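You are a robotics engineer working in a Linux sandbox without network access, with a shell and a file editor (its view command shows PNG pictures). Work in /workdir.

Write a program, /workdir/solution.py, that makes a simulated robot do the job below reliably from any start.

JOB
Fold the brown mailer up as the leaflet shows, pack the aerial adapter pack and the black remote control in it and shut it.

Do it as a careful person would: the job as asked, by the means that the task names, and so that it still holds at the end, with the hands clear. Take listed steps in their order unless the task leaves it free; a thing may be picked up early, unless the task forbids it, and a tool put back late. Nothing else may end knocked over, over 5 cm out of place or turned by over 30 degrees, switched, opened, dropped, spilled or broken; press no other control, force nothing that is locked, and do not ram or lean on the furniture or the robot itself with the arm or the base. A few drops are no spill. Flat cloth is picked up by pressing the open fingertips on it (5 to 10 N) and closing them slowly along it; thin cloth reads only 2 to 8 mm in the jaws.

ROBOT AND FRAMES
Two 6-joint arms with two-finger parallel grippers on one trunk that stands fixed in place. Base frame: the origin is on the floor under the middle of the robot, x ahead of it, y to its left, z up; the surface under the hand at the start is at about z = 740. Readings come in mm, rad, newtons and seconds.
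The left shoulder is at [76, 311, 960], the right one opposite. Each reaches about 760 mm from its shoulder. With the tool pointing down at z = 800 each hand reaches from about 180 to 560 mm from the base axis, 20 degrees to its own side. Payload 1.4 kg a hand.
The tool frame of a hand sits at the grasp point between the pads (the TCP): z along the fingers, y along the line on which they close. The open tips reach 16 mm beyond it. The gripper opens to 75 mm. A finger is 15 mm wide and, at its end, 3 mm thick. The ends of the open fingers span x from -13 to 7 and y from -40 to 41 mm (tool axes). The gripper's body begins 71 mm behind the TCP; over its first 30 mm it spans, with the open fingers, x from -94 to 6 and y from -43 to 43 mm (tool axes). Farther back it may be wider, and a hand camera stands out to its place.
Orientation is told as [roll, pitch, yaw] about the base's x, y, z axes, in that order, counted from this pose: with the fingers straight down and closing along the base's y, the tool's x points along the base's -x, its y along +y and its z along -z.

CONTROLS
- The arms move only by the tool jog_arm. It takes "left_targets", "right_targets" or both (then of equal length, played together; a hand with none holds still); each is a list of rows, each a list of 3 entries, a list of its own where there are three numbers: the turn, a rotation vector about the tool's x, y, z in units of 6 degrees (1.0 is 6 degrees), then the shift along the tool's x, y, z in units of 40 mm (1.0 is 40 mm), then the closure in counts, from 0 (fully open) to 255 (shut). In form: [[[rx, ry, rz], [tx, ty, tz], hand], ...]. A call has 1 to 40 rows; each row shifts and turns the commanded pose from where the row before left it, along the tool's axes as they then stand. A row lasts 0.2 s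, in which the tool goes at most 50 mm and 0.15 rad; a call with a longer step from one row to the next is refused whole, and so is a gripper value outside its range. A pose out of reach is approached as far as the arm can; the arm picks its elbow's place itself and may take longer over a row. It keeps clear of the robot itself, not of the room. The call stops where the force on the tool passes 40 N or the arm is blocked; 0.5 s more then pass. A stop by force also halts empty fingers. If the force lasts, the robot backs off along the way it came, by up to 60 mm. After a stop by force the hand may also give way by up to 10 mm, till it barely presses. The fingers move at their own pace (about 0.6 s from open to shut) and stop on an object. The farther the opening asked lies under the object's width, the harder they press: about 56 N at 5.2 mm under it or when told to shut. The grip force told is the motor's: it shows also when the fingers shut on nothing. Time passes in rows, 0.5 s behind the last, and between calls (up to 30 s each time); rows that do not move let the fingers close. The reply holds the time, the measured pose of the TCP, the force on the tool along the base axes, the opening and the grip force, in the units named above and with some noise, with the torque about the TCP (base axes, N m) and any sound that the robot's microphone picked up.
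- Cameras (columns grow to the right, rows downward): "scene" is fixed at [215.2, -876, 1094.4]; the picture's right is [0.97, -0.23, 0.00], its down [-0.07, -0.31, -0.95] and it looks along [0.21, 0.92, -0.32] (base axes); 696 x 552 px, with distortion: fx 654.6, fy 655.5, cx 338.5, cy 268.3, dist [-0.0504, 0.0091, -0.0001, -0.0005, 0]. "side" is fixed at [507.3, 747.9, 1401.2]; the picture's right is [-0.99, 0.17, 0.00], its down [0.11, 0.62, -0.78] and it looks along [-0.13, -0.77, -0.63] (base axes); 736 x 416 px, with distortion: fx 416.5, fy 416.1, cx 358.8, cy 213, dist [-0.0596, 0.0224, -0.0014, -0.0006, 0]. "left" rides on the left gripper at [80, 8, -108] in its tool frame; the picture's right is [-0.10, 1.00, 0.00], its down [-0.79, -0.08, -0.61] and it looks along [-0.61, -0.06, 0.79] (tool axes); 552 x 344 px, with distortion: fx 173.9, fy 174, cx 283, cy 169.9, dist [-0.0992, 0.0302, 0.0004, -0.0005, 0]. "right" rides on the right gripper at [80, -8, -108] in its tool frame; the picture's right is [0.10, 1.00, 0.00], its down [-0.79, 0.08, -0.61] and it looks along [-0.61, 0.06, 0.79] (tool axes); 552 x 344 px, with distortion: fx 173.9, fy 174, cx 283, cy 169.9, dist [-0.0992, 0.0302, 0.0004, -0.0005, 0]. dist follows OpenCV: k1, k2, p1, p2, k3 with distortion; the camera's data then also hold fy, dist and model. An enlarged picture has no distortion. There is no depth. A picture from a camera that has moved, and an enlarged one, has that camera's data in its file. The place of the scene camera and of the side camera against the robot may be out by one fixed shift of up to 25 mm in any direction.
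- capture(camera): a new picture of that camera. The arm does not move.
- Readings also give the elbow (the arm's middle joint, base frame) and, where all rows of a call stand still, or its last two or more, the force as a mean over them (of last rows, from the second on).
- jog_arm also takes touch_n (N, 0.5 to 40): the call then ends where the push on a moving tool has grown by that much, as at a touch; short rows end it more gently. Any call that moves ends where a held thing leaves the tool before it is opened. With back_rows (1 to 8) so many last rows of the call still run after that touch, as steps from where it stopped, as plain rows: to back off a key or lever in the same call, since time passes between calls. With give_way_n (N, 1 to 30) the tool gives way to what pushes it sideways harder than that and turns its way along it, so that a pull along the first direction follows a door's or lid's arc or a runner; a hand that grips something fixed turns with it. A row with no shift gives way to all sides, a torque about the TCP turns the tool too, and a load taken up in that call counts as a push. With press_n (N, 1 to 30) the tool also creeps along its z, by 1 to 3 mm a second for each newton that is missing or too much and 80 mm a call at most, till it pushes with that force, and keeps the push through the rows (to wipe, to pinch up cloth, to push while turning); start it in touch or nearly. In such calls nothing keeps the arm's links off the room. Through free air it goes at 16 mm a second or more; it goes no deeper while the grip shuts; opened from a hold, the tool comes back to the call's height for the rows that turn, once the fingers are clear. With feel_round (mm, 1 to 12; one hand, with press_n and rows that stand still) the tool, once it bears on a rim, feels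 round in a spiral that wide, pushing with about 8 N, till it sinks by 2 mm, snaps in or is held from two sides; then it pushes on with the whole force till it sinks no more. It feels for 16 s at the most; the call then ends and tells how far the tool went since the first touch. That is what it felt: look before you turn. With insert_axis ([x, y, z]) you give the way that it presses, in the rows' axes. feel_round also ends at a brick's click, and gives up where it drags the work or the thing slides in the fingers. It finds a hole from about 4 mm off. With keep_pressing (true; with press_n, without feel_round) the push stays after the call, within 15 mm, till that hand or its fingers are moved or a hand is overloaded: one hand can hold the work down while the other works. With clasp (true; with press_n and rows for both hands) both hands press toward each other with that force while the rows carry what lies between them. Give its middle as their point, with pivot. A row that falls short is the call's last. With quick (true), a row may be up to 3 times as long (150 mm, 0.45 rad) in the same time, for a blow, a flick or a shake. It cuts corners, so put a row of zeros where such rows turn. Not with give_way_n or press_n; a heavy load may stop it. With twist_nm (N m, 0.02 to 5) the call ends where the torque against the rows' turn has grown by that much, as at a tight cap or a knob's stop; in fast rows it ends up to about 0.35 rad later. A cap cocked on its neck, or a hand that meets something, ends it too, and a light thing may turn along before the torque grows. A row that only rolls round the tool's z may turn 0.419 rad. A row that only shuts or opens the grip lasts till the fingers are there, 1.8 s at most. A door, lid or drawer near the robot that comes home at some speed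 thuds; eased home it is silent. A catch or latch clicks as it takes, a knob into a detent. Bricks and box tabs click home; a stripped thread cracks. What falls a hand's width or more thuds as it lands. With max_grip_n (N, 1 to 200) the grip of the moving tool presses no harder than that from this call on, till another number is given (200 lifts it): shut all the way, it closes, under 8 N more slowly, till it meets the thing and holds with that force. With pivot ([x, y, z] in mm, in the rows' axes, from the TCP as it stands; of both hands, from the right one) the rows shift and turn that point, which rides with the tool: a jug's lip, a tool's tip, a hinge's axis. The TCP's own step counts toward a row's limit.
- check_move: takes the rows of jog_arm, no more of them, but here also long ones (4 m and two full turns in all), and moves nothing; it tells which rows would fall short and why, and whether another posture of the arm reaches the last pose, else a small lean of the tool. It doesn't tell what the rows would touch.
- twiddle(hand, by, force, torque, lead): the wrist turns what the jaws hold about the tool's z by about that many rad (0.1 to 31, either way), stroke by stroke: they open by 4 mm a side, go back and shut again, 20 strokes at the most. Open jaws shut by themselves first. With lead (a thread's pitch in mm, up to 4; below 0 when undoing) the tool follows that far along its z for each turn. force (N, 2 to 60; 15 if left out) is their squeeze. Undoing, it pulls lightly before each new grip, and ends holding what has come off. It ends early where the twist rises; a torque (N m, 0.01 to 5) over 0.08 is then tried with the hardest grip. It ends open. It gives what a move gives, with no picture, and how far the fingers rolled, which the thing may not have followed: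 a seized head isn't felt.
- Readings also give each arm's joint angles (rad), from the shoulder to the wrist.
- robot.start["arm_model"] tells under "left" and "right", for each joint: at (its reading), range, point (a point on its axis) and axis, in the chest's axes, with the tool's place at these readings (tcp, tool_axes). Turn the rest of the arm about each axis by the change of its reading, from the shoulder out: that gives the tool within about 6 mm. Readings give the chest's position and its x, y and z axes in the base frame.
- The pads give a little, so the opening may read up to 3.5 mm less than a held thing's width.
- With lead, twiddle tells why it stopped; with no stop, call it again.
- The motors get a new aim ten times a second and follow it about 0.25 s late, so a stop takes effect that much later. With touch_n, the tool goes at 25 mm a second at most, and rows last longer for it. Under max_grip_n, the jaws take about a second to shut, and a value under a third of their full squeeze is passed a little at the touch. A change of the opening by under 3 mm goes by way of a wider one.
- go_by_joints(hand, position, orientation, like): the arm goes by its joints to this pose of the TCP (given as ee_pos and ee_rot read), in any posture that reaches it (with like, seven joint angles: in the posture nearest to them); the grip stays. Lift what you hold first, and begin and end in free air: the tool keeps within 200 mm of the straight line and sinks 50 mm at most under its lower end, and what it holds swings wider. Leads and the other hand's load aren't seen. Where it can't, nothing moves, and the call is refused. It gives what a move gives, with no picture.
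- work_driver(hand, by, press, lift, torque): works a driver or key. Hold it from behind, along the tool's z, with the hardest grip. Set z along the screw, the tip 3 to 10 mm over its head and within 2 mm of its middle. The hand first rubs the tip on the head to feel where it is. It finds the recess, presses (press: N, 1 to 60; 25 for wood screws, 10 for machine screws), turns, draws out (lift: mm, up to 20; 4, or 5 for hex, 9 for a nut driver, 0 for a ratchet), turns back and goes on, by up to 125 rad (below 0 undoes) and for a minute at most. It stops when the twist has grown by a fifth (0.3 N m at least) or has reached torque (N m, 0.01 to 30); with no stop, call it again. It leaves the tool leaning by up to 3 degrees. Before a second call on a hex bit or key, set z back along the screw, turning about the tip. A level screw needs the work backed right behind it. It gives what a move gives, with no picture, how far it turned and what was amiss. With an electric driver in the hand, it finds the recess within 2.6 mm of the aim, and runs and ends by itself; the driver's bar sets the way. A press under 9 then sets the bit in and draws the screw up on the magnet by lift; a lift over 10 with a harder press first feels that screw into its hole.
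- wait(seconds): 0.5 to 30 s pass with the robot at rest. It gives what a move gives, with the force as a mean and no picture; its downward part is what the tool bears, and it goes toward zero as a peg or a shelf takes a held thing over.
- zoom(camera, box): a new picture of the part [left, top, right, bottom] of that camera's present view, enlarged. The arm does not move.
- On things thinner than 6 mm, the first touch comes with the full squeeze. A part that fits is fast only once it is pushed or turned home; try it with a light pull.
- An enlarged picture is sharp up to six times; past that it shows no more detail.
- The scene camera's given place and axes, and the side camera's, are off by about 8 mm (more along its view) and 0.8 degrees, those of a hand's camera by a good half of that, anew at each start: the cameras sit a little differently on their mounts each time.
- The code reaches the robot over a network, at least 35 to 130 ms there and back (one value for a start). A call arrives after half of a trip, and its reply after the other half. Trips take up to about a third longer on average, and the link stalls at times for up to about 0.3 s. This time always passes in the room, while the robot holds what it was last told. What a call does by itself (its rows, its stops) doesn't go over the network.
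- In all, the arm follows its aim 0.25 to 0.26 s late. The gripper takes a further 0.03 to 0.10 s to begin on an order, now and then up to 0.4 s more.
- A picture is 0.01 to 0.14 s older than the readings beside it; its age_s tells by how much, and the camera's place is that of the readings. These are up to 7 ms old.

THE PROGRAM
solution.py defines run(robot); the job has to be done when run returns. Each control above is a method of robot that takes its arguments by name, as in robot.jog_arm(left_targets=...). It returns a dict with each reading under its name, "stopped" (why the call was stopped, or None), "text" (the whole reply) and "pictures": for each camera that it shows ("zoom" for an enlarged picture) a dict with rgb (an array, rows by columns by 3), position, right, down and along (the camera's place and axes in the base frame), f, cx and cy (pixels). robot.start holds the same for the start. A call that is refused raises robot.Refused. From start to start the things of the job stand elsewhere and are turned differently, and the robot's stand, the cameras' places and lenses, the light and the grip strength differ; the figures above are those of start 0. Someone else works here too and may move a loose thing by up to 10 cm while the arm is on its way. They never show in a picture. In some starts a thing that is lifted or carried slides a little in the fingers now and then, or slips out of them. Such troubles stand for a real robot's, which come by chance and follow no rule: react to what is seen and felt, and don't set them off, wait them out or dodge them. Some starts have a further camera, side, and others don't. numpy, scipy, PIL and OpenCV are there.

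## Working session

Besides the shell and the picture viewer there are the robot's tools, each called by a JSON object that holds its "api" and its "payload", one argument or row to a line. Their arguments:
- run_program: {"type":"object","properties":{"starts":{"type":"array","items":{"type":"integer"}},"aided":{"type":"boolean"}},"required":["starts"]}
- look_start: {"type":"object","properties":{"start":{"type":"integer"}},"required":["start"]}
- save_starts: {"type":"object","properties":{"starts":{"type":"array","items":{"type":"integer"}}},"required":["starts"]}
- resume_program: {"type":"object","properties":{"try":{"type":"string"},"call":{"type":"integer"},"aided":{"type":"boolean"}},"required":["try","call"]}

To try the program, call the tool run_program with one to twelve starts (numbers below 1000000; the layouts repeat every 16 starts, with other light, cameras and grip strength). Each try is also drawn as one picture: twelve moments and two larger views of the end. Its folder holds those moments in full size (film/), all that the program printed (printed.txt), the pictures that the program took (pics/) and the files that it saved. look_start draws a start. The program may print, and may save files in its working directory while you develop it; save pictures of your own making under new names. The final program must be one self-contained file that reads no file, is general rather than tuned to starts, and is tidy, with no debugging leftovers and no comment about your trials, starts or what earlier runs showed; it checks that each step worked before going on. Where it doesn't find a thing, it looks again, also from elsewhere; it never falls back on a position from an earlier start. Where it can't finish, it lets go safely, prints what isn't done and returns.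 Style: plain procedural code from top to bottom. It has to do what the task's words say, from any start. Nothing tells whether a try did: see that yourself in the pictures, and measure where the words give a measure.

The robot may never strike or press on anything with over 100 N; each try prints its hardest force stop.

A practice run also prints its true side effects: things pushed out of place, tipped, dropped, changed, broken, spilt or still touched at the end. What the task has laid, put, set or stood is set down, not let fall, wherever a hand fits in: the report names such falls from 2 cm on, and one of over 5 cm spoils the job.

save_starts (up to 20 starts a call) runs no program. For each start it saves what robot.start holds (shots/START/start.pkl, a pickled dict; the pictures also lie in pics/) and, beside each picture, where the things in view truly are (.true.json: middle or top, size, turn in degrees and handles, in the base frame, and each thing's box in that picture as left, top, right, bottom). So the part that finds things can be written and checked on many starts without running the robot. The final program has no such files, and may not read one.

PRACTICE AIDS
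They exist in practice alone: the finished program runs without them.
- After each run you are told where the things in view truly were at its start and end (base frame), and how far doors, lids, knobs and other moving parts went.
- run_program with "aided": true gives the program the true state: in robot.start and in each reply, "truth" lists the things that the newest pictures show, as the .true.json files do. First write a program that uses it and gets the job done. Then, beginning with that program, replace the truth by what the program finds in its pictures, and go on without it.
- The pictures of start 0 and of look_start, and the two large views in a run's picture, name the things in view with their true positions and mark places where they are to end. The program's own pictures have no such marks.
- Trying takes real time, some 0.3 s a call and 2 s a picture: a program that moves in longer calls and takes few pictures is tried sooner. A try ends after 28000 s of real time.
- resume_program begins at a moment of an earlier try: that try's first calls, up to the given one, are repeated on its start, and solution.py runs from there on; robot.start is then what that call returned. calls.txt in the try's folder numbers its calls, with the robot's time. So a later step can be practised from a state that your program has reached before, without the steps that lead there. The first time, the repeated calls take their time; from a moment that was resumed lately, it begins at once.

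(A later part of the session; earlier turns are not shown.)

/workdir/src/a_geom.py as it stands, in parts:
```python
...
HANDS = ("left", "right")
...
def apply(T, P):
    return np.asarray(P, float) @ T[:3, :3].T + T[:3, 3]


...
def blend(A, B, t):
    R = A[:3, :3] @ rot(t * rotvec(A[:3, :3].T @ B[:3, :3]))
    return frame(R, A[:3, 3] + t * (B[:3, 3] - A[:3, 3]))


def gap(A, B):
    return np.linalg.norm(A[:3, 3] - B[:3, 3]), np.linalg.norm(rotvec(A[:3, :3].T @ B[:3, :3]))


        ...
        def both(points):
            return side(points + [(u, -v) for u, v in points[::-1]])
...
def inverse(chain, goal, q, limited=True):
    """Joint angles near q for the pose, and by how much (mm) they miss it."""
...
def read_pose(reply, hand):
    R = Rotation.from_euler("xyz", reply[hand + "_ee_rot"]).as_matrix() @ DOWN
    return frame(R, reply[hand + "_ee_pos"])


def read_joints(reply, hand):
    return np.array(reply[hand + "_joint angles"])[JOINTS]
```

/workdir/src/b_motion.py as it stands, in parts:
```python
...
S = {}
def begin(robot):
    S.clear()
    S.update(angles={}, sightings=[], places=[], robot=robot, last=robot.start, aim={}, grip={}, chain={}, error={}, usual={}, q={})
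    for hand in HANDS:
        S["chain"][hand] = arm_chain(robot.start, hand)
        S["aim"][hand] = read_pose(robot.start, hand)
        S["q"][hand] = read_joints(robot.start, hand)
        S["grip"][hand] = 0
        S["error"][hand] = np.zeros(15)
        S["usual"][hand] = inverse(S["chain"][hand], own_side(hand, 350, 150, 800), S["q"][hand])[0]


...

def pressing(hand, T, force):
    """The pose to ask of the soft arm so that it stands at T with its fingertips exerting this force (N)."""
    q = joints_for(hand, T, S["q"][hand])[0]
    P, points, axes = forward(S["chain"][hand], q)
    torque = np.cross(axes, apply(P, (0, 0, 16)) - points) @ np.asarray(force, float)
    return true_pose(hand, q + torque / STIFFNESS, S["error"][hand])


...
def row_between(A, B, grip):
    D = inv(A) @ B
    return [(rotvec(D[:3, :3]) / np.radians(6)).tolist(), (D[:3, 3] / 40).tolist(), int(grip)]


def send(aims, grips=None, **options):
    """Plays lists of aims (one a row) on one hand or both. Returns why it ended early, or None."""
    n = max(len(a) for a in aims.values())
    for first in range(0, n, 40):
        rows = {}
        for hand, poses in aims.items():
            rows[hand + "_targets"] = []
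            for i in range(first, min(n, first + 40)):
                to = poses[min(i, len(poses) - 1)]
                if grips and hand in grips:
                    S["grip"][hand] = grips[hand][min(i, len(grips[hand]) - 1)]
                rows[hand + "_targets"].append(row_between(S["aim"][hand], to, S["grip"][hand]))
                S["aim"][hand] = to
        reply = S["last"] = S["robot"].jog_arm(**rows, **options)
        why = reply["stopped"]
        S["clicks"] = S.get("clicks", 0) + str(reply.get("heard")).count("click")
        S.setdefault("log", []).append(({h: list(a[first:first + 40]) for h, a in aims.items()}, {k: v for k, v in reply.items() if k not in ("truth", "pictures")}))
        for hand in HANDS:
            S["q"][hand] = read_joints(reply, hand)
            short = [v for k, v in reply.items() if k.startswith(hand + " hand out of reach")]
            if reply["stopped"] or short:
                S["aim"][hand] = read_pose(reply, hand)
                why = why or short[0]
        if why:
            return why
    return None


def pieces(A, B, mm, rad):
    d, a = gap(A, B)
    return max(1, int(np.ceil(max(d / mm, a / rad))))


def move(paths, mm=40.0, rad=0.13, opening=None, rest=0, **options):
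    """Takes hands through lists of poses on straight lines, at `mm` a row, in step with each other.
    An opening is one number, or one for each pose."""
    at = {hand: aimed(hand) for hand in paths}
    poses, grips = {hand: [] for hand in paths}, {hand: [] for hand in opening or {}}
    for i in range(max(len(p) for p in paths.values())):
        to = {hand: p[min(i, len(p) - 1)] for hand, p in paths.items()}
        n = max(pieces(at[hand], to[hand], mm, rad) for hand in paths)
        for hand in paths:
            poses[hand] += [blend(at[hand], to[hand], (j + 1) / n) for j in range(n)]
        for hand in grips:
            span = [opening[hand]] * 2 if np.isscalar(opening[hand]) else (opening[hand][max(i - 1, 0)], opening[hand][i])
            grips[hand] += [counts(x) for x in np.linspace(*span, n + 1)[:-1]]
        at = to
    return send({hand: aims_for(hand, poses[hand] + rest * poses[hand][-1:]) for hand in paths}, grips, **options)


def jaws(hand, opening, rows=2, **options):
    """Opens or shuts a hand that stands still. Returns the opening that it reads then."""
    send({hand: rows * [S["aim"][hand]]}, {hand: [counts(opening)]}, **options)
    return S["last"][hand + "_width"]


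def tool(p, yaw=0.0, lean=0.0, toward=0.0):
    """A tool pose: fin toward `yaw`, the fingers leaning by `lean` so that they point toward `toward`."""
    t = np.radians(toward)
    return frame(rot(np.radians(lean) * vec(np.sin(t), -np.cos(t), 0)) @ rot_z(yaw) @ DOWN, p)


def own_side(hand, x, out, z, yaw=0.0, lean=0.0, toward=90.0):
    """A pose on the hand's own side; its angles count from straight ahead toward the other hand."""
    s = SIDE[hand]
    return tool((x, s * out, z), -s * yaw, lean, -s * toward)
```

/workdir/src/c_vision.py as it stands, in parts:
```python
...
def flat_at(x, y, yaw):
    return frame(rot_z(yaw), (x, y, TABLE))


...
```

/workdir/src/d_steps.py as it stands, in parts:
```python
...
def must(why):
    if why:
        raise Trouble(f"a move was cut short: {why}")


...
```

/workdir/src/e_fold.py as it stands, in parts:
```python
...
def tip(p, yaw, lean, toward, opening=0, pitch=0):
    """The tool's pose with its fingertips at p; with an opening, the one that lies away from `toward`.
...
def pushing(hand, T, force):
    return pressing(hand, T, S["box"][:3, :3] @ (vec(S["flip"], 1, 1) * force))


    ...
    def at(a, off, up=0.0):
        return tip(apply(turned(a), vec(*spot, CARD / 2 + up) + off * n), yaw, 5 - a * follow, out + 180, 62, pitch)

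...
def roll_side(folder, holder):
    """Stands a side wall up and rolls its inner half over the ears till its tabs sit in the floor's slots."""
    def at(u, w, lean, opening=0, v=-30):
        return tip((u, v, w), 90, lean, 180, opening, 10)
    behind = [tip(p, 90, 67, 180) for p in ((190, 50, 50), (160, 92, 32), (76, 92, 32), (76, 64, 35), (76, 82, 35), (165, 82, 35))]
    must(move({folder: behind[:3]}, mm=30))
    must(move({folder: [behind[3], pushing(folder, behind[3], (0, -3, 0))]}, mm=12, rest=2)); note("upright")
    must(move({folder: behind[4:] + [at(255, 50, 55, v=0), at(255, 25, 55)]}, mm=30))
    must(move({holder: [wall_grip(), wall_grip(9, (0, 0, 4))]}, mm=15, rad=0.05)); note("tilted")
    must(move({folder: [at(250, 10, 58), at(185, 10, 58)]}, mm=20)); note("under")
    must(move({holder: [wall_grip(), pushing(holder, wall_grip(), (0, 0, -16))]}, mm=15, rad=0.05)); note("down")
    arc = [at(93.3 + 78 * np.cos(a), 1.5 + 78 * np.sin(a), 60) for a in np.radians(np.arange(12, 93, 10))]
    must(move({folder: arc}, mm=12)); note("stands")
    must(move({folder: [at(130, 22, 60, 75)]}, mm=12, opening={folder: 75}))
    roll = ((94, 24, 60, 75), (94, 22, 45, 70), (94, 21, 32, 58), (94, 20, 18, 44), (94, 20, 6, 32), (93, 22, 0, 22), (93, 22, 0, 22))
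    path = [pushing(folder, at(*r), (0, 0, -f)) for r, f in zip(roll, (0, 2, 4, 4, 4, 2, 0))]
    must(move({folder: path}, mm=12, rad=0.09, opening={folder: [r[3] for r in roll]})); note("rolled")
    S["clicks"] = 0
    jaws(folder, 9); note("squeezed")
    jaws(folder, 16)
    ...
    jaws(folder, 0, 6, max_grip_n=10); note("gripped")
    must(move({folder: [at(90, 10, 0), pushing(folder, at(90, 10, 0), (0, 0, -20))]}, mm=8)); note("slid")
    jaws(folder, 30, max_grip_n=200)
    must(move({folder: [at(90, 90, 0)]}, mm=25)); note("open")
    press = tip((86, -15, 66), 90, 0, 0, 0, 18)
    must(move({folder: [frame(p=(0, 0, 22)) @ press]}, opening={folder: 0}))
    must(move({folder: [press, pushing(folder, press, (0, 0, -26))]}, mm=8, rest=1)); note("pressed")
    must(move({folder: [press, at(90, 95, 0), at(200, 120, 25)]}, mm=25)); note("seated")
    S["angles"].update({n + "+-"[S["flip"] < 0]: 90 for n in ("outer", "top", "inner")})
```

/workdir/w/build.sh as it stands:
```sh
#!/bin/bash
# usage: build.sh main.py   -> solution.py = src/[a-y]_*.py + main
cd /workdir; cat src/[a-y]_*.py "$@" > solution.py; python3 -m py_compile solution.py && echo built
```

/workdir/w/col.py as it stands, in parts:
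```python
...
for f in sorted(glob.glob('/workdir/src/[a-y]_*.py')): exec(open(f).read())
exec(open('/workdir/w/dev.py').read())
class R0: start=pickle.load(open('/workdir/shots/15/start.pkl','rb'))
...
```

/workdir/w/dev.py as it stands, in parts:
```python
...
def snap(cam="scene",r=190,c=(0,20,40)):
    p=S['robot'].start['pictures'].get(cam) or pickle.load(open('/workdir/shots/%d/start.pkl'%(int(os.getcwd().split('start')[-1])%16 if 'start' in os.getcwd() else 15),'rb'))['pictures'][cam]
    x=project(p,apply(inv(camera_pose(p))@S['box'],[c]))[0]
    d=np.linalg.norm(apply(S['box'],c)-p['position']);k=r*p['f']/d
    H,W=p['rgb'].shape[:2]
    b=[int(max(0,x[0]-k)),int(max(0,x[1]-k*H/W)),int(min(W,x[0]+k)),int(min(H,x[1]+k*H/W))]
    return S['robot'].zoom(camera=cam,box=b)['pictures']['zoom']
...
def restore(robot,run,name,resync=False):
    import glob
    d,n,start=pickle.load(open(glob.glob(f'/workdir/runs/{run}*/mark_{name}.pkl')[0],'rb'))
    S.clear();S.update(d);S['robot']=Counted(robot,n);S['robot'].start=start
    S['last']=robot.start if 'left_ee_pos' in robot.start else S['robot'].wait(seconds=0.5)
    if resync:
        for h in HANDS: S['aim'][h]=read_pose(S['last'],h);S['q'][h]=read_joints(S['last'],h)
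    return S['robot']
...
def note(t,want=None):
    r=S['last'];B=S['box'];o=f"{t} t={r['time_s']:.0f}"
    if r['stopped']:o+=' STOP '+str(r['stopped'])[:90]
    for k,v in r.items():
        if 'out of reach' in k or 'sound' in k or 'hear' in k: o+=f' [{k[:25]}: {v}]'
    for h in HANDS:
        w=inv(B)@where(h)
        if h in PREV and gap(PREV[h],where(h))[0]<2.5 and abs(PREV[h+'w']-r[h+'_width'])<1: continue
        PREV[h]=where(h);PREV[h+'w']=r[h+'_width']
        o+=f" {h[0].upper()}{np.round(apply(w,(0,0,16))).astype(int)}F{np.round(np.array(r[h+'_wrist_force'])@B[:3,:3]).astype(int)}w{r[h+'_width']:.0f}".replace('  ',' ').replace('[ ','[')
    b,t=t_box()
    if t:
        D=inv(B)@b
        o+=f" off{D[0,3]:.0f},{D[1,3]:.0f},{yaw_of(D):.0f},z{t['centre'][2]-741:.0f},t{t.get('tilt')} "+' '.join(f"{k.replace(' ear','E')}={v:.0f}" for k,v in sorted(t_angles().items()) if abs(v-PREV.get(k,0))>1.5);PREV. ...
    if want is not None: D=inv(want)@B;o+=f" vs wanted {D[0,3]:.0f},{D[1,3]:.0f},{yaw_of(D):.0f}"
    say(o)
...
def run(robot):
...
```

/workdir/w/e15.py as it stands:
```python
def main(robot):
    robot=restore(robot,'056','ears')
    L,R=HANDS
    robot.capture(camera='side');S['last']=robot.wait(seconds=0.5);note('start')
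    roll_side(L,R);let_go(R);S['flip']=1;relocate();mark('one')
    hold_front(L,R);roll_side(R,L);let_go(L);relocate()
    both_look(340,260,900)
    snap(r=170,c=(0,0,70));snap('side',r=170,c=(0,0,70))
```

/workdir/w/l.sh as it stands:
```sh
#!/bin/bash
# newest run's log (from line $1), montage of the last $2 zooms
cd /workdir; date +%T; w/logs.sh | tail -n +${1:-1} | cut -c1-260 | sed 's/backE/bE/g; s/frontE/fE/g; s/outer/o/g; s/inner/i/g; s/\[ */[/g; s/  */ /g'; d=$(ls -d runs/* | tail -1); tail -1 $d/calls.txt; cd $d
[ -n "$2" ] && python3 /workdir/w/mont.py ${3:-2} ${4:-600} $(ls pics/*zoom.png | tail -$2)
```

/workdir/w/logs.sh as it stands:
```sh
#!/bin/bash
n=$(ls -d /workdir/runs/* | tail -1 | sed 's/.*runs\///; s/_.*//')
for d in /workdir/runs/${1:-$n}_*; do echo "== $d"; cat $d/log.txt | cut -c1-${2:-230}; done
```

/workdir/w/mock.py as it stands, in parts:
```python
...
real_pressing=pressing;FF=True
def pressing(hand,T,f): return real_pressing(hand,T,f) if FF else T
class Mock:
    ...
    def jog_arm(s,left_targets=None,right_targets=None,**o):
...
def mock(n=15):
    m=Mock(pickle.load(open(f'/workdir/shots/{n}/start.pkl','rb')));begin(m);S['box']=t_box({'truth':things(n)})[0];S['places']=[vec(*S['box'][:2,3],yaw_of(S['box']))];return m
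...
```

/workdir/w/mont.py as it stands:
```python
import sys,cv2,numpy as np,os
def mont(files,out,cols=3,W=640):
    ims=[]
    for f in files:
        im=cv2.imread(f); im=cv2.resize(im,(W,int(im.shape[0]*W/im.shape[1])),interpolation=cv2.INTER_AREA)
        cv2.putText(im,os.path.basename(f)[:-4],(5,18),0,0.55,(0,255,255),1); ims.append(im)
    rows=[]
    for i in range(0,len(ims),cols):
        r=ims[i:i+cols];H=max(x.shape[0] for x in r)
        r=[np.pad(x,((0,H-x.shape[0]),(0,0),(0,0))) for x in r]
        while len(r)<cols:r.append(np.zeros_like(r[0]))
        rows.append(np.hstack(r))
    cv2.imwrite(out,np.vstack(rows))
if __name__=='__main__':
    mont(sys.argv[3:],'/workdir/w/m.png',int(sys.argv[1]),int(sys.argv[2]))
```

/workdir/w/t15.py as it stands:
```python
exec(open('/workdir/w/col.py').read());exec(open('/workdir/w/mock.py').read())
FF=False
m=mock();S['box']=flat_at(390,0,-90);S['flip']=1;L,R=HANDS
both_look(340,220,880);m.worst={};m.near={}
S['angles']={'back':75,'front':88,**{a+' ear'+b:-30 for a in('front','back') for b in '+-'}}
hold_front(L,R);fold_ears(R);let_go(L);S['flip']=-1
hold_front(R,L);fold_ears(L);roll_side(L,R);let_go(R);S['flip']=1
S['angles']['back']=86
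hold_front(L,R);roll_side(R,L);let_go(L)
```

View /workdir/w/m.png

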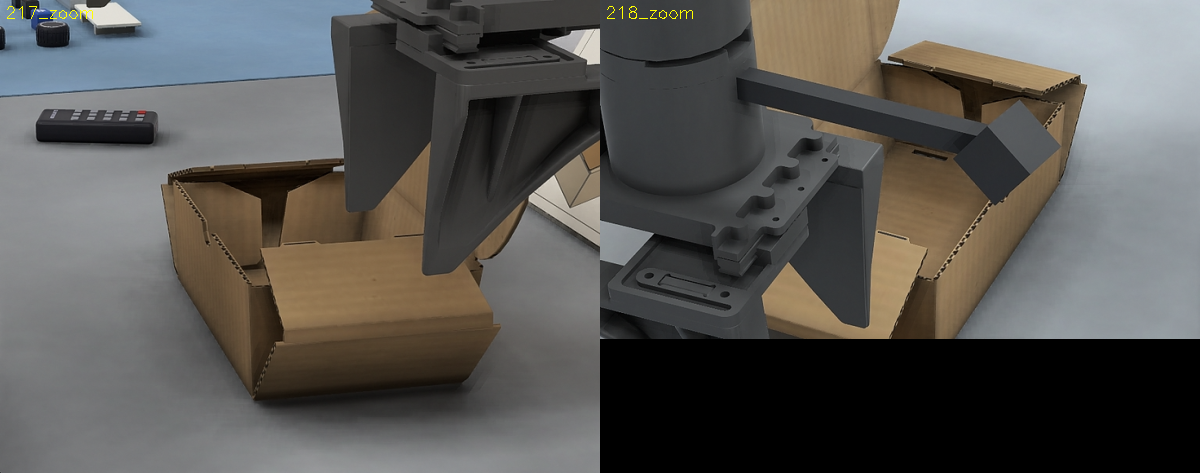

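```bash
cd /workdir && python3 - <<'E'
s=open('src/b_motion.py').read()
s=s.replace('''def pressing(hand, T, force):
    """The pose to ask of the soft arm so that it stands at T with its fingertips exerting this force (N)."""''','''def pressing(hand, T, force, point=(0, 0, 16)):
    """The pose to ask of the soft arm so that it stands at T and exerts this force (N) with a point of the tool."""''')
s=s.replace("apply(P, (0, 0, 16)) - points","apply(P, point) - points")
open('src/b_motion.py','w').write(s)
s=open('w/mock.py').read()
s=s.replace("def pressing(hand,T,f): return real_pressing(hand,T,f) if FF else T","def pressing(hand,T,*a): return real_pressing(hand,T,*a) if FF else T")
open('w/mock.py','w').write(s)
s=open('w/dev.py').read()
s=s.replace('''w{r[h+'_width']:.0f}".replace''','''w{r[h+'_width']:.0f}g{r[h+'_finger_force']:.0f}".replace''')
open('w/dev.py','w').write(s)
s=open('src/e_fold.py').read()
s=s.replace('''    def at(u, w, lean, opening=0, v=-30):
        return tip((u, v, w), 90, lean, 180, opening, 10)''','''    def at(u, w, lean, opening=0, v=-30, pitch=10):
        return tip((u, v, w), 90, lean, 180, opening, pitch)''')
a=s.index("    arc = [at(93.3");b=s.index('    S["angles"].update({n + "+-"')
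s=s[:a]+'''    arc = [at(93.3 + 78 * np.cos(a), 1.5 + 78 * np.sin(a), 60, 0, 35 * a - 37, 19 * a + 6) for a in np.radians(np.arange(12, 93, 10))]
    must(move({folder: arc}, mm=12)); note("stands")
    must(move({folder: [at(130, 22, 60, 75, 20, 38)]}, mm=12, opening={folder: 75}))
    roll = ((94, 24, 60, 75), (94, 22, 45, 70), (94, 21, 32, 58), (94, 20, 18, 44), (94, 20, 6, 32), (93, 22, 0, 22), (93, 22, 0, 22))
    path = [pushing(folder, at(*r, 22, 42), (0, 0, -f)) for r, f in zip(roll, (0, 2, 4, 4, 4, 2, 0))]
    must(move({folder: path}, mm=12, rad=0.09, opening={folder: [r[3] for r in roll]})); note("rolled")
    S["clicks"] = 0
    for _ in range(3):
        if jaws(folder, 5, 1) < 10.5:
            break
    note("squeezed")
    jaws(folder, 14, 1); note("eased")
    jaws(folder, 0, 6, max_grip_n=7); note("gripped")
    palm = at(90, 12, 0, 0, 25, 47)
    for f in (0, 10, 20, 28):
        must(move({folder: [pressing(folder, palm, (0, 0, -f), (6, 0, -71))]}, mm=8)); note(f"palm {f}")
    snap(r=130, c=(60 * S["flip"], 0, 40))
    must(move({folder: [palm]}, mm=15))
    jaws(folder, 30, 1, max_grip_n=200)
    must(move({folder: [at(90, 90, 0, 0, 15, 40), at(200, 120, 25)]}, mm=25)); note("seated")
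'''+s[b:]
open('src/e_fold.py','w').write(s)
E
python3 w/t15.py | grep -v "^ *\(held\|let go\|down\|flat\|ear\)" | cut -c1-200; w/build.sh w/dev.py w/e15.py
```

```text
   upright t=72 l.body/wing-=8 l.fin/wing-=8 l.tip/back=-1 l.tip/back ear-=0
   tilted t=76 l.body/wing-=12 l.fin/wing-=7 l.tip/back=7 r.fin/front=3 r.fin/front ear+=4 r.tip/front=0
   under t=78 l.tip/inner-=7
   rolled t=89 l.fin/back ear-=6 l.fin/front ear-=4 l.tip/back ear-=0 l.tip/front ear-=2
   squeezed t=90 l.fin/back ear-=5 l.fin/front ear-=1 l.tip/back ear-=4 l.tip/front ear-=5
   eased t=91 l.fin/back ear-=6 l.fin/front ear-=3 l.tip/back ear-=-1 l.tip/front ear-=1
   gripped t=93 l.fin/back ear-=3 l.fin/front ear-=0 l.tip/back ear-=7 l.tip/front ear-=7
   palm 0 t=94 l.body/front=12 l.body/front ear-=4 l.fin/back ear-=-1 l.fin/front ear-=-1 l.tip/back ear-=-1 l.tip/front ear-=2
   palm 10 t=95 l.body/front=12 l.body/front ear-=4 l.fin/back ear-=-1 l.fin/front ear-=-1 l.tip/back ear-=-1 l.tip/front ear-=2
   palm 20 t=95 l.body/front=12 l.body/front ear-=4 l.fin/back ear-=-1 l.fin/front ear-=-1 l.tip/back ear-=-1 l.tip/front ear-=2
   palm 28 t=96 l.body/front=12 l.body/front ear-=4 l.fin/back ear-=-1 l.fin/front ear-=-1 l.tip/back ear-=-1 l.tip/front ear-=2
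   seated t=100 l.body/front=12 l.body/front ear-=4 l.fin/back ear-=-1 l.fin/front ear-=-1 l.tip/back ear-=-1 l.tip/front ear-=2 l.tip/outer-=5
   upright t=117 r.body/wing+=15 r.fin/wing+=9 r.tip/back=0 r.tip/back ear+=2
   tilted t=121 l.fin/front=1 l.fin/inner-=1 l.fin/outer-=7 l.fin/top-=3 l.tip/front=0
   under t=123 r.tip/inner+=7
   rolled t=134 r.fin/back ear+=4 r.fin/front ear+=1 r.tip/back ear+=-1 r.tip/front ear+=2
   squeezed t=135 r.fin/back ear+=5 r.fin/front ear+=-1 r.tip/back ear+=4 r.tip/front ear+=5
   eased t=136 r.fin/back ear+=4 r.fin/front ear+=1 r.tip/back ear+=-1 r.tip/front ear+=2
   gripped t=138 r.fin/back ear+=4 r.fin/front ear+=0 r.tip/back ear+=7 r.tip/front ear+=7
   palm 0 t=139 r.body/front=12 r.body/front ear+=4 r.fin/back ear+=-1 r.fin/front ear+=-1 r.tip/back ear+=-1 r.tip/front ear+=3
   palm 10 t=140 r.body/front=12 r.body/front ear+=4 r.fin/back ear+=-1 r.fin/front ear+=-1 r.tip/back ear+=-1 r.tip/front ear+=3
   palm 20 t=140 r.body/front=12 r.body/front ear+=4 r.fin/back ear+=-1 r.fin/front ear+=-1 r.tip/back ear+=-1 r.tip/front ear+=3
   palm 28 t=141 r.body/front=12 r.body/front ear+=4 r.fin/back ear+=-1 r.fin/front ear+=-1 r.tip/back ear+=-1 r.tip/front ear+=3
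   seated t=145 r.body/front=12 r.body/front ear+=4 r.fin/back ear+=-1 r.fin/front ear+=-1 r.tip/back ear+=-1 r.tip/front ear+=3 r.tip/outer+=5
built
```

{"api": "resume_program", "payload": {
  "try": "056_start15",
  "call": 124,
  "aided": true
}}

```text
start 15: the program ran to its end; ended at 307 s after 12 calls; force stops 0; side effects: kit box front is still touched; kit box left side is still touched; kit box left inner is still touched; picture: runs/059_start15/film.png
truly, at the start (base frame, mm): brown mailer middle [297.0, -20.0, 741.0], turned -88.0 degrees; aerial adapter pack middle [283.0, -416.0, 750.0], turned 65.0 degrees; brown mailer inside top [301.0, -20.0, 743.0], turned -88.0 degrees; black remote control middle [354.0, 287.0, 749.0], turned -84.0 degrees; brown mailer right inner wall middle [306.0, -214.0, 741.0], turned to 0.0 degrees (shut 90.0, open 0.0); brown mailer right wall top middle [304.0, -179.0, 741.0], turned to 0.0 degrees (shut 90.0, open 0.0); brown mailer right outer wall middle [303.0, -145.0, 741.0], turned to -0.0 degrees (shut 90.0, open 0.0); brown mailer left outer wall middle [292.0, 105.0, 741.0], turned to -0.0 degrees (shut 90.0, open 0.0); brown mailer left wall top middle [290.0, 140.0, 741.0], turned to 0.0 degrees (shut 90.0, open 0.0); brown mailer right back ear middle [389.0, -131.0, 741.0], turned to 0.0 degrees (shut 90.0, open 0.0); brown mailer left back ear middle [379.0, 99.0, 741.0], turned to 0.0 degrees (shut 90.0, open 0.0); brown mailer left inner wall middle [289.0, 174.0, 741.0], turned to 0.0 degrees (shut 90.0, open 0.0); brown mailer right front ear middle [216.0, -138.0, 741.0], turned to -0.0 degrees (shut 90.0, open 0.0); brown mailer left front ear middle [206.0, 91.0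, 741.0], turned to -0.0 degrees (shut 90.0, open 0.0); brown mailer back wall middle [385.0, -16.0, 741.0], turned to -0.0 degrees (shut 90.0, open 0.0); brown mailer left lid wing middle [467.0, 93.0, 741.0], turned to 0.0 degrees (shut 90.0, open 0.0)
truly, at the end (base frame, mm): brown mailer middle [398.0, -6.0, 743.0], turned -89.0 degrees; aerial adapter pack middle [283.0, -416.0, 750.0], turned 65.0 degrees; brown mailer inside top [402.0, -6.0, 744.0], turned -89.0 degrees; black remote control middle [380.0, 420.0, 749.0], turned -110.0 degrees; brown mailer left inner wall middle [398.0, 75.0, 779.0], turned to 92.9 degrees (shut 90.0, open 0.0); brown mailer left outer wall middle [398.0, 88.0, 776.0], turned to 89.0 degrees (shut 90.0, open 0.0); brown mailer left front ear middle [365.0, 84.0, 775.0], turned to 89.4 degrees (shut 90.0, open 0.0); brown mailer left back ear middle [432.0, 85.0, 776.0], turned to 89.4 degrees (shut 90.0, open 0.0); brown mailer left wall top middle [398.0, 85.0, 808.0], turned to 75.2 degrees (shut 90.0, open 0.0); brown mailer right front ear middle [367.0, -95.0, 773.0], turned to 93.3 degrees (shut 90.0, open 0.0); brown mailer front wall middle [341.0, -7.0, 775.0], turned to 88.6 degrees (shut 90.0, open 0.0); brown mailer right back ear middle [434.0, -94.0, 774.0], turned to 92.3 degrees (shut 90.0, open 0.0); brown mailer right outer wall middle [400.0, -131.0, 742.0], turned to 0.7 degrees (shut 90.0, open 0.0); brown mailer back wall middle [458.0, -5.0, 774.0], turned to 84.6 degrees (shut 90.0, open 0.0); brown mailer left lid wing middle [459.0, 99.0, 862.0], turned to 0.7 degrees (shut 90.0, open 0.0); brown mailer right wall top middle [400.0, -165.0, 742.0], turned to 1.1 degrees (shut 90.0, open 0.0)
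truly, parts that move: brown mailer right inner wall turns from 90 (shut) to 0 (open) degrees: 0 at the start, 0 to 0.5 on the way, 0.5 at the end; brown mailer right wall top turns from 90 (shut) to 0 (open) degrees: 0 at the start, 0 to 1.2 on the way, 1.1 at the end; brown mailer right outer wall turns from 90 (shut) to 0 (open) degrees: -0 at the start, -0 to 6.6 on the way, 0.7 at the end; brown mailer left outer wall turns from 90 (shut) to 0 (open) degrees: -0 at the start, -0 to 90.4 on the way, 89 at the end; brown mailer left wall top turns from 90 (shut) to 0 (open) degrees: 0 at the start, 0 to 75.2 on the way, 75.2 at the end; brown mailer right back ear turns from 90 (shut) to 0 (open) degrees: 0 at the start, 0 to 92.5 on the way, 92.3 at the end; brown mailer left back ear turns from 90 (shut) to 0 (open) degrees: 0 at the start, 0 to 91.5 on the way, 89.4 at the end; brown mailer left inner wall turns from 90 (shut) to 0 (open) degrees: 0 at the start, 0 to 92.9 on the way, 92.9 at the end
```

```bash
cd /workdir && w/l.sh 6 4
```

```text
01:10:17
down t=296 R[59 -56 40]F[1 -1 18]w3g56 off3,3,0,z1,t0 i-=6 o+=1 o-=12 top-=7
stands t=300 L[-92 20 81]F[-1 0 2]w0g43 off3,3,0,z0,t0 i-=2 o-=90 top-=4
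t recent call last):
 File "solution.py", line 1090, in run
 try: main(robot)
 ~~~~^^^^^^^
 File "solution.py", line 1125, in main
 roll_side(L,R);let_go(R);S['flip']=1;relocate();mark('one')
 ~~~~~~~~~^^^^^
 File "solution.py", line 992, in roll_side
 must(move({folder: path}, mm=12, rad=0.09, opening={folder: [r[3] for r in roll]})); note("rolled")
 ~~~~^^^^^^^^^^^^^^^^^^^^^^^^^^^^^^^^^^^^^^^^^^^^^^^^^^^^^^^^^^^^^^^^^^^^^^^^^^^^^^^
 File "solution.py", line 718, in must
 raise Trouble(f"a move was cut short: {why}")
<run_path>.Trouble: a move was cut short: stopped in row 21 (left hand): the held thing left the tool; the commanded pose is now the measured one

fail t=307 STOP stopped in row 21 (left hand): the held thing left the tool; the commanded pose is now the L[-82 14 17]F[-1 0 0]w22g1 R[53 -53 45]F[0 0 0]w3g56 off1,5,0,z2,t1 bE-=89 fE-=89 i-=93 top-=75
MARK end call 105
136 306.9 s zoom
```

View /workdir/w/m.png

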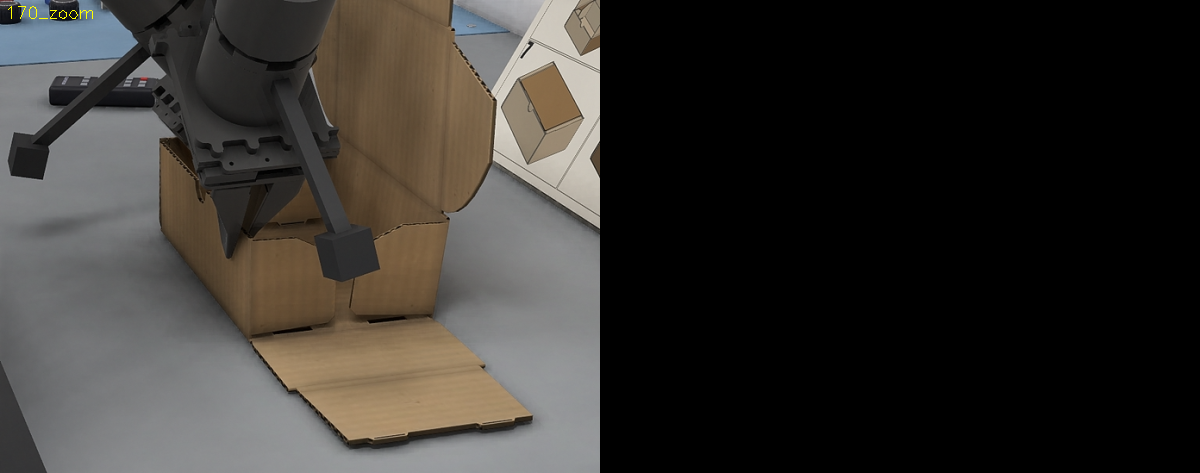

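```bash
cd /workdir && python3 - <<'E'
s=open('src/b_motion.py').read()
a=s.index("def send(");b=s.index("def move(")
s=s[:a]+'''def pieces(A, B, mm, rad):
    d, a = gap(A, B)
    return max(1, int(np.ceil(max(d / mm, a / rad))))


def send(aims, grips=None, **options):
    """Plays equally long lists of aims (one a row) on one hand or both. Returns why it ended early, or None.
    Card that gives way between the jaws stops a call and slackens both arms: they take up their aims again."""
    n, done = len(next(iter(aims.values()))), 0
    while done < n:
        before, rows = dict(S["aim"]), {hand + "_targets": [] for hand in aims}
        for i in range(done, min(n, done + 40)):
            for hand, poses in aims.items():
                S["grip"][hand] = grips[hand][min(i, len(grips[hand]) - 1)] if hand in (grips or {}) else S["grip"][hand]
                rows[hand + "_targets"].append(row_between(S["aim"][hand], poses[i], S["grip"][hand]))
                S["aim"][hand] = poses[i]
        reply = S["last"] = S["robot"].jog_arm(**rows, **options)
        S["clicks"] += str(reply.get("heard")).count("click")
        why = reply["stopped"]
        for hand in HANDS:
            S["q"][hand] = read_joints(reply, hand)
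            short = [v for k, v in reply.items() if k.startswith(hand + " hand out of reach")]
            if reply["stopped"] or short:
                S["aim"][hand] = read_pose(reply, hand)
                why = why or short[0]
        slack = re.search(r"row (\\d+).*held thing left", why or "")
        if why and not slack:
            return why
        done += int(slack[1]) if slack else 40
        if slack:
            wanted = {hand: aims[hand][min(done, n) - 1] if hand in aims else before[hand] for hand in HANDS}
            for hand in grips or {}:
                S["grip"][hand] = grips[hand][min(done, len(grips[hand])) - 1]
            m = max(pieces(S["aim"][hand], wanted[hand], 15, 0.1) for hand in HANDS)
            why = send({hand: [blend(S["aim"][hand], wanted[hand], (j + 1) / m) for j in range(m)] for hand in HANDS})
            if why:
                return why
    return None


'''+s[b:]
s=s.replace('S.update(angles={},','S.update(clicks=0, angles={},')
open('src/b_motion.py','w').write(s)
E
head -12 src/a_geom.py; grep -n "send(" src/*.py
```

```text
import numpy as np
import cv2
from scipy.optimize import least_squares
from scipy.spatial.transform import Rotation

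# ---------------------------------------------------------------- frames

HANDS = ("left", "right")
SIDE = {"left": 1, "right": -1}
OTHER = {"left": "right", "right": "left"}
TABLE = 740.0
DOWN = np.diag([-1.0, 1.0, -1.0])
src/b_motion.py:84:def send(aims, grips=None, **options):
src/b_motion.py:113:            why = send({hand: [blend(S["aim"][hand], wanted[hand], (j + 1) / m) for j in range(m)] for hand in HANDS})
src/b_motion.py:133:    return send({hand: aims_for(hand, poses[hand] + rest * poses[hand][-1:]) for hand in paths}, grips, **options)
src/b_motion.py:138:    send({hand: rows * [S["aim"][hand]]}, {hand: [counts(opening)]}, **options)
```

```bash
cd /workdir && sed -i '1s/^/import re\n\n/' src/a_geom.py && sed -i "s/    S.clear();S.update(d);S\['robot'\]/    S.clear();S.update(d);S.setdefault('clicks',0);S['robot']/" w/dev.py && w/build.sh w/dev.py w/e15.py
```

```text
built
```

{"api": "resume_program", "payload": {
  "try": "056_start15",
  "call": 124,
  "aided": true
}}

```text
start 15: the program ran to its end; ended at 396 s after 59 calls; force stops 0; side effects: none; picture: runs/060_start15/film.png
truly, at the start (base frame, mm): brown mailer middle [297.0, -20.0, 741.0], turned -88.0 degrees; aerial adapter pack middle [283.0, -416.0, 750.0], turned 65.0 degrees; brown mailer inside top [301.0, -20.0, 743.0], turned -88.0 degrees; black remote control middle [354.0, 287.0, 749.0], turned -84.0 degrees; brown mailer right inner wall middle [306.0, -214.0, 741.0], turned to 0.0 degrees (shut 90.0, open 0.0); brown mailer right wall top middle [304.0, -179.0, 741.0], turned to 0.0 degrees (shut 90.0, open 0.0); brown mailer right outer wall middle [303.0, -145.0, 741.0], turned to -0.0 degrees (shut 90.0, open 0.0); brown mailer left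 outer wall middle [292.0, 105.0, 741.0], turned to -0.0 degrees (shut 90.0, open 0.0); brown mailer left wall top middle [290.0, 140.0, 741.0], turned to 0.0 degrees (shut 90.0, open 0.0); brown mailer right back ear middle [389.0, -131.0, 741.0], turned to 0.0 degrees (shut 90.0, open 0.0); brown mailer left back ear middle [379.0, 99.0, 741.0], turned to 0.0 degrees (shut 90.0, open 0.0); brown mailer left inner wall middle [289.0, 174.0, 741.0], turned to 0.0 degrees (shut 90.0, open 0.0); brown mailer right front ear middle [216.0, -138.0, 741.0], turned to -0.0 degrees (shut 90.0, open 0.0); brown mailer left front ear middle [206.0, 91.0, 741.0], turned to -0.0 degrees (shut 90.0, open 0.0); brown mailer back wall middle [385.0, -16.0, 741.0], turned to -0.0 degrees (shut 90.0, open 0.0); brown mailer left lid wing middle [467.0, 93.0, 741.0], turned to 0.0 degrees (shut 90.0, open 0.0)
truly, at the end (base frame, mm): brown mailer middle [399.0, -7.0, 741.0], turned -89.0 degrees; aerial adapter pack middle [283.0, -416.0, 750.0], turned 65.0 degrees; brown mailer inside top [403.0, -7.0, 743.0], turned -89.0 degrees; black remote control middle [380.0, 420.0, 749.0], turned -110.0 degrees; brown mailer right lid wing middle [457.0, -111.0, 860.0], turned to 0.1 degrees (shut 90.0, open 0.0); brown mailer right wall top middle [401.0, -97.0, 805.0], turned to 81.2 degrees (shut 90.0, open 0.0); brown mailer left lid wing middle [453.0, 99.0, 860.0], turned to 0.7 degrees (shut 90.0, open 0.0); brown mailer left wall top middle [397.0, 83.0, 805.0], turned to 89.0 degrees (shut 90.0, open 0.0); brown mailer right front ear middle [369.0, -98.0, 772.0], turned to 89.5 degrees (shut 90.0, open 0.0); brown mailer right outer wall middle [401.0, -101.0, 773.0], turned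 to 89.6 degrees (shut 90.0, open 0.0); brown mailer right inner wall middle [401.0, -93.0, 775.0], turned to 98.1 degrees (shut 90.0, open 0.0); brown mailer left front ear middle [366.0, 83.0, 772.0], turned to 89.5 degrees (shut 90.0, open 0.0); brown mailer left outer wall middle [397.0, 87.0, 773.0], turned to 89.5 degrees (shut 90.0, open 0.0); brown mailer right back ear middle [434.0, -97.0, 773.0], turned to 89.5 degrees (shut 90.0, open 0.0); brown mailer left inner wall middle [397.0, 79.0, 774.0], turned to 90.4 degrees (shut 90.0, open 0.0); brown mailer left back ear middle [430.0, 84.0, 773.0], turned to 89.5 degrees (shut 90.0, open 0.0)
truly, parts that move: brown mailer right inner wall turns from 90 (shut) to 0 (open) degrees: 0 at the start, 0 to 110.7 on the way, 98.1 at the end; brown mailer right wall top turns from 90 (shut) to 0 (open) degrees: 0 at the start, 0 to 81.2 on the way, 81.2 at the end; brown mailer right outer wall turns from 90 (shut) to 0 (open) degrees: -0 at the start, -0 to 90.1 on the way, 89.6 at the end; brown mailer left outer wall turns from 90 (shut) to 0 (open) degrees: -0 at the start, -0 to 90.5 on the way, 89.5 at the end; brown mailer left wall top turns from 90 (shut) to 0 (open) degrees: 0 at the start, 0 to 90.3 on the way, 89 at the end; brown mailer right back ear turns from 90 (shut) to 0 (open) degrees: 0 at the start, 0 to 92.5 on the way, 89.5 at the end; brown mailer left back ear turns from 90 (shut) to 0 (open) degrees: 0 at the start, 0 to 91.5 on the way, 89.5 at the end; brown mailer left inner wall turns from 90 (shut) to 0 (open) degrees: 0 at the start, 0 to 111.8 on the way, 90.4 at the end
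```

```bash
cd /workdir && w/l.sh 7 4
```

```text
01:16:11
stands t=300 L[-91 20 81]F[-2 0 1]w0g43 off3,4,0,z0,t0 i-=2 o-=90 top-=4
rolled t=309 L[-82 19 19]F[2 0 0]w22g1 off4,6,-1,z1,t0 bE-=89 fE-=89 i-=97 top-=73
squeezed t=310 L[-84 20 20]F[-1 0 0]w9g35 off5,7,-1,z0,t0 i-=112 top-=68
eased t=311 L[-83 21 21]F[0 1 -1]w15g0 off5,7,-1,z0,t0 i-=107
gripped t=313 L[-84 21 21]F[-1 -1 1]w9g9 off5,7,-1,z1,t0 i-=111
palm 0 t=314 L[-85 24 19]F[0 -7 8]w9g10 off5,7,-1,z0,t0 i-=108 top-=73
palm 10 t=316 [heard: click, click] L[-86 23 17]F[1 -4 16]w9g10 off5,7,-1,z0,t0 i-=100 top-=80
palm 20 t=318 L[-89 19 12]F[0 -3 25]w10g10 off5,7,-1,z0,t0 i-=94 top-=86
palm 28 t=320 L[-90 16 7]F[1 -2 34]w10g10 off5,7,-1,z1,t0 i-=90 top-=90
seated t=327 L[-198 -31 121]F[1 -3 1]w30g0 off4,7,-1,z1,t0 
let go t=332 R[197 -60 133]F[-1 -1 0]w40g0 off3,5,0,z0,t0 
MARK one call 119
held t=342 L[-59 -59 37]F[0 1 18]w2g56 R[212 -2 120]F[0 -2 0]w0g43 off0,0,-1,z1,t0 
upright t=346 R[78 61 29]F[-1 4 -1]w0g43 off1,-0,-1,z1,t1 back=88
tilted t=352 L[-65 -60 47]F[1 1 -1]w2g56 R[258 -32 27]F[0 0 0]w0g43 off-4,-4,0,z14,t8 
under t=354 R[189 -33 7]F[1 0 -1]w0g43 off-4,-4,0,z14,t8 
down t=356 L[-62 -62 37]F[-2 0 18]w2g56 off-4,-2,0,z1,t0 i+=6 o+=11 top+=6
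stands t=361 R[96 19 75]F[1 1 -2]w0g43 off-6,0,1,z1,t0 i+=2 o+=85 top+=3
rolled t=369 R[78 14 17]F[0 -1 -1]w22g1 off-7,3,2,z1,t0 bE+=90 fE+=89 i+=88 o+=89 top+=79
squeezed t=370 L[-63 -60 37]F[-1 -1 21]w3g56 R[83 15 17]F[0 -2 0]w9g37 off-7,4,2,z0,t0 i+=109 top+=71
eased t=371 R[81 18 19]F[0 0 0]w14g0 off-7,4,2,z1,t0 
gripped t=373 R[81 19 21]F[0 -1 0]w8g37 off-7,4,2,z1,t0 
palm 0 t=374 R[83 22 20]F[0 -6 8]w8g37 off-7,4,2,z0,t0 
palm 10 t=376 off-7,4,2,z0,t0 
palm 20 t=378 R[87 18 12]F[0 -5 25]w8g37 off-7,4,2,z0,t0 
palm 28 t=380 R[90 15 9]F[-3 -3 33]w8g37 off-7,4,2,z0,t0 
seated t=386 R[200 -32 120]F[1 0 0]w30g0 off-7,4,2,z1,t0 top+=81
let go t=392 L[-195 -62 134]F[1 -2 -1]w39g0 off-1,1,0,z0,t0 i+=98
MARK end call 152
183 395.8 s zoom
```

View /workdir/w/m.png

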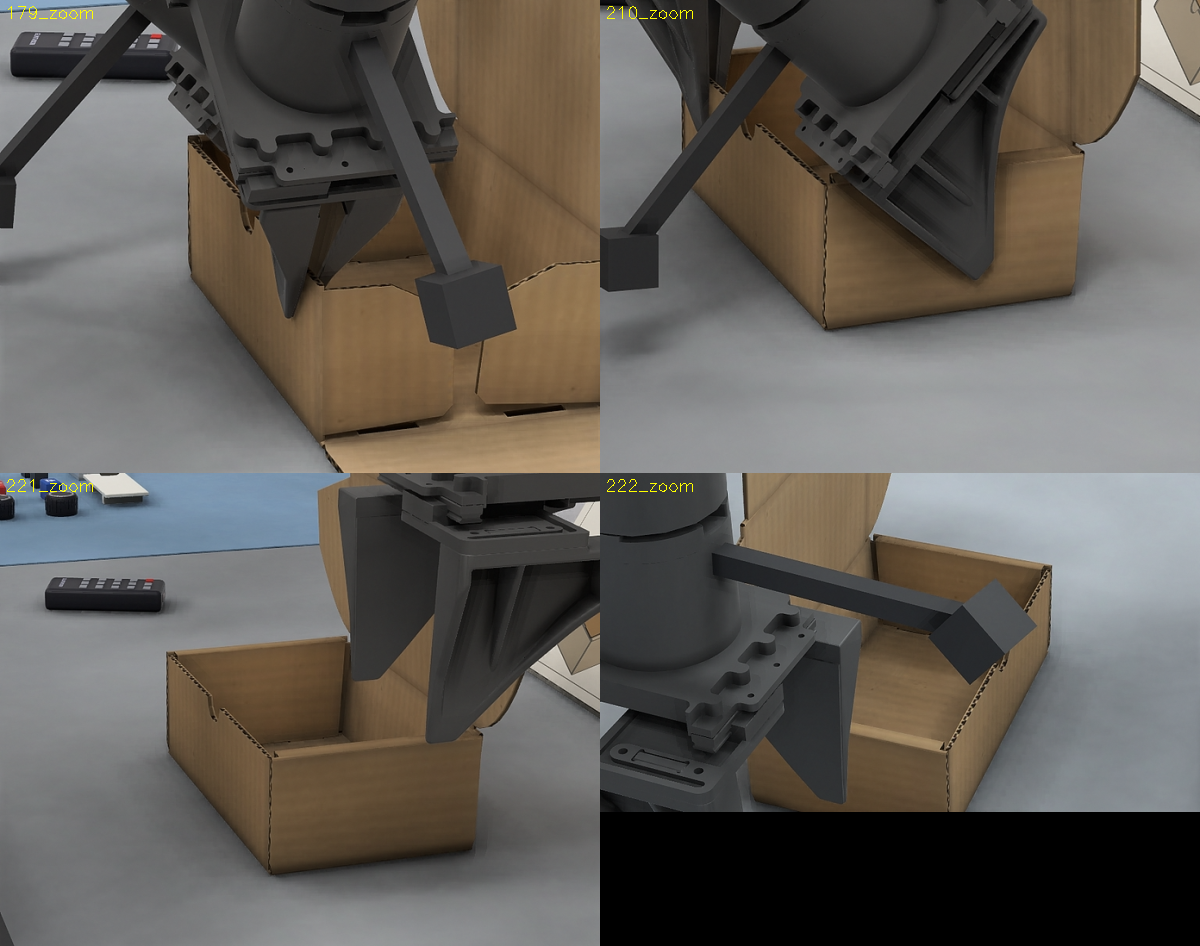

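```bash
cd /workdir
cat > w/t16.py <<'E'
exec(open('/workdir/w/col.py').read());exec(open('/workdir/w/mock.py').read())
m=mock();S['box']=flat_at(395,0,-90);S['flip']=1;L,R=HANDS
print(np.degrees(S['chain'][R]['range']).round().tolist())
def marg(T,h=R):
    q,miss=inverse(S['chain'][h],T,S['usual'][h],limited=False)
    r=S['chain'][h]['range'];mm=np.degrees(np.minimum(q-r[:,0],r[:,1]-q))
    return f"{mm.min():4.0f}j{mm.argmin()+1}" if miss<1 else '  --- '
for name,p in (('wing',(55,56.5,135)),('tuck',(55,56.5,205)),('entry',(60,-45,95))):
    print(name,'rows lean, cols fin yaw (0=fin down,90=toward lid,180=up)')
    print('    ',*[f'{y:6d}' for y in range(-30,211,30)])
    for lean in (30,45,55,65,75,85):
        print(f'{lean:4d}',*[marg(tip(p,y,lean,180)) for y in range(-30,211,30)])
E
python3 w/t16.py
```

```text
[[-148.0, 173.0], [-88.0, 118.0], [2.0, 175.0], [-88.0, 88.0], [2.0, 178.0], [-118.0, 118.0]]
wing rows lean, cols fin yaw (0=fin down,90=toward lid,180=up)
        -30      0     30     60     90    120    150    180    210
  30  -23j6    9j6   39j6   36j4   33j4   33j4   34j4   38j4   28j6
  45  -21j6   11j6   41j6   44j5   45j5   45j4   46j5   47j5   27j6
  55  -21j6   11j6   34j5   34j5   35j5   35j5   36j5   36j5   27j6
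  65  -24j6    8j6   24j5   25j5   25j5   25j5   26j5   26j5   27j5
  75  -34j6   -2j6   15j5   15j5   15j5   16j5   16j5   17j5   17j5
  85  -64j6  -32j6   -1j6    8j5    8j5    8j5    8j5    9j5    9j5
tuck rows lean, cols fin yaw (0=fin down,90=toward lid,180=up)
        -30      0     30     60     90    120    150    180    210
  30  -23j6    9j6   26j4   22j4   18j4   17j4   19j4   22j4   26j4
  45  -21j6   11j6   38j4   34j4   32j4   31j4   32j4   36j4   27j6
  55  -21j6   11j6   34j5   34j5   35j5   35j5   36j5   36j5   27j6
  65  -24j6    8j6   24j5   25j5   25j5   25j5   26j5   26j5   27j5
  75  -34j6   -2j6   15j5   15j5   15j5   16j5   16j5   17j5   17j5
  85  -64j6  -32j6   -1j6    8j5    8j5    8j5    8j5    9j5    9j5
entry rows lean, cols fin yaw (0=fin down,90=toward lid,180=up)
        -30      0     30     60     90    120    150    180    210
  30  -29j6    4j6   35j6   59j4   57j4   56j4   57j4   59j4   36j6
  45  -26j6    7j6   37j6   45j5   46j5   47j5   48j5   49j5   34j6
  55  -26j6    7j6   35j5   35j5   36j5   37j5   38j5   38j5   34j6
  65  -29j6    3j6   25j5   25j5   26j5   27j5   28j5   28j5   29j5
  75  -40j6   -7j6   16j5   16j5   16j5   17j5   18j5   19j5   19j5
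  85  -69j6  -37j6   -6j6    9j5    9j5   10j5   10j5   11j5   11j4
```

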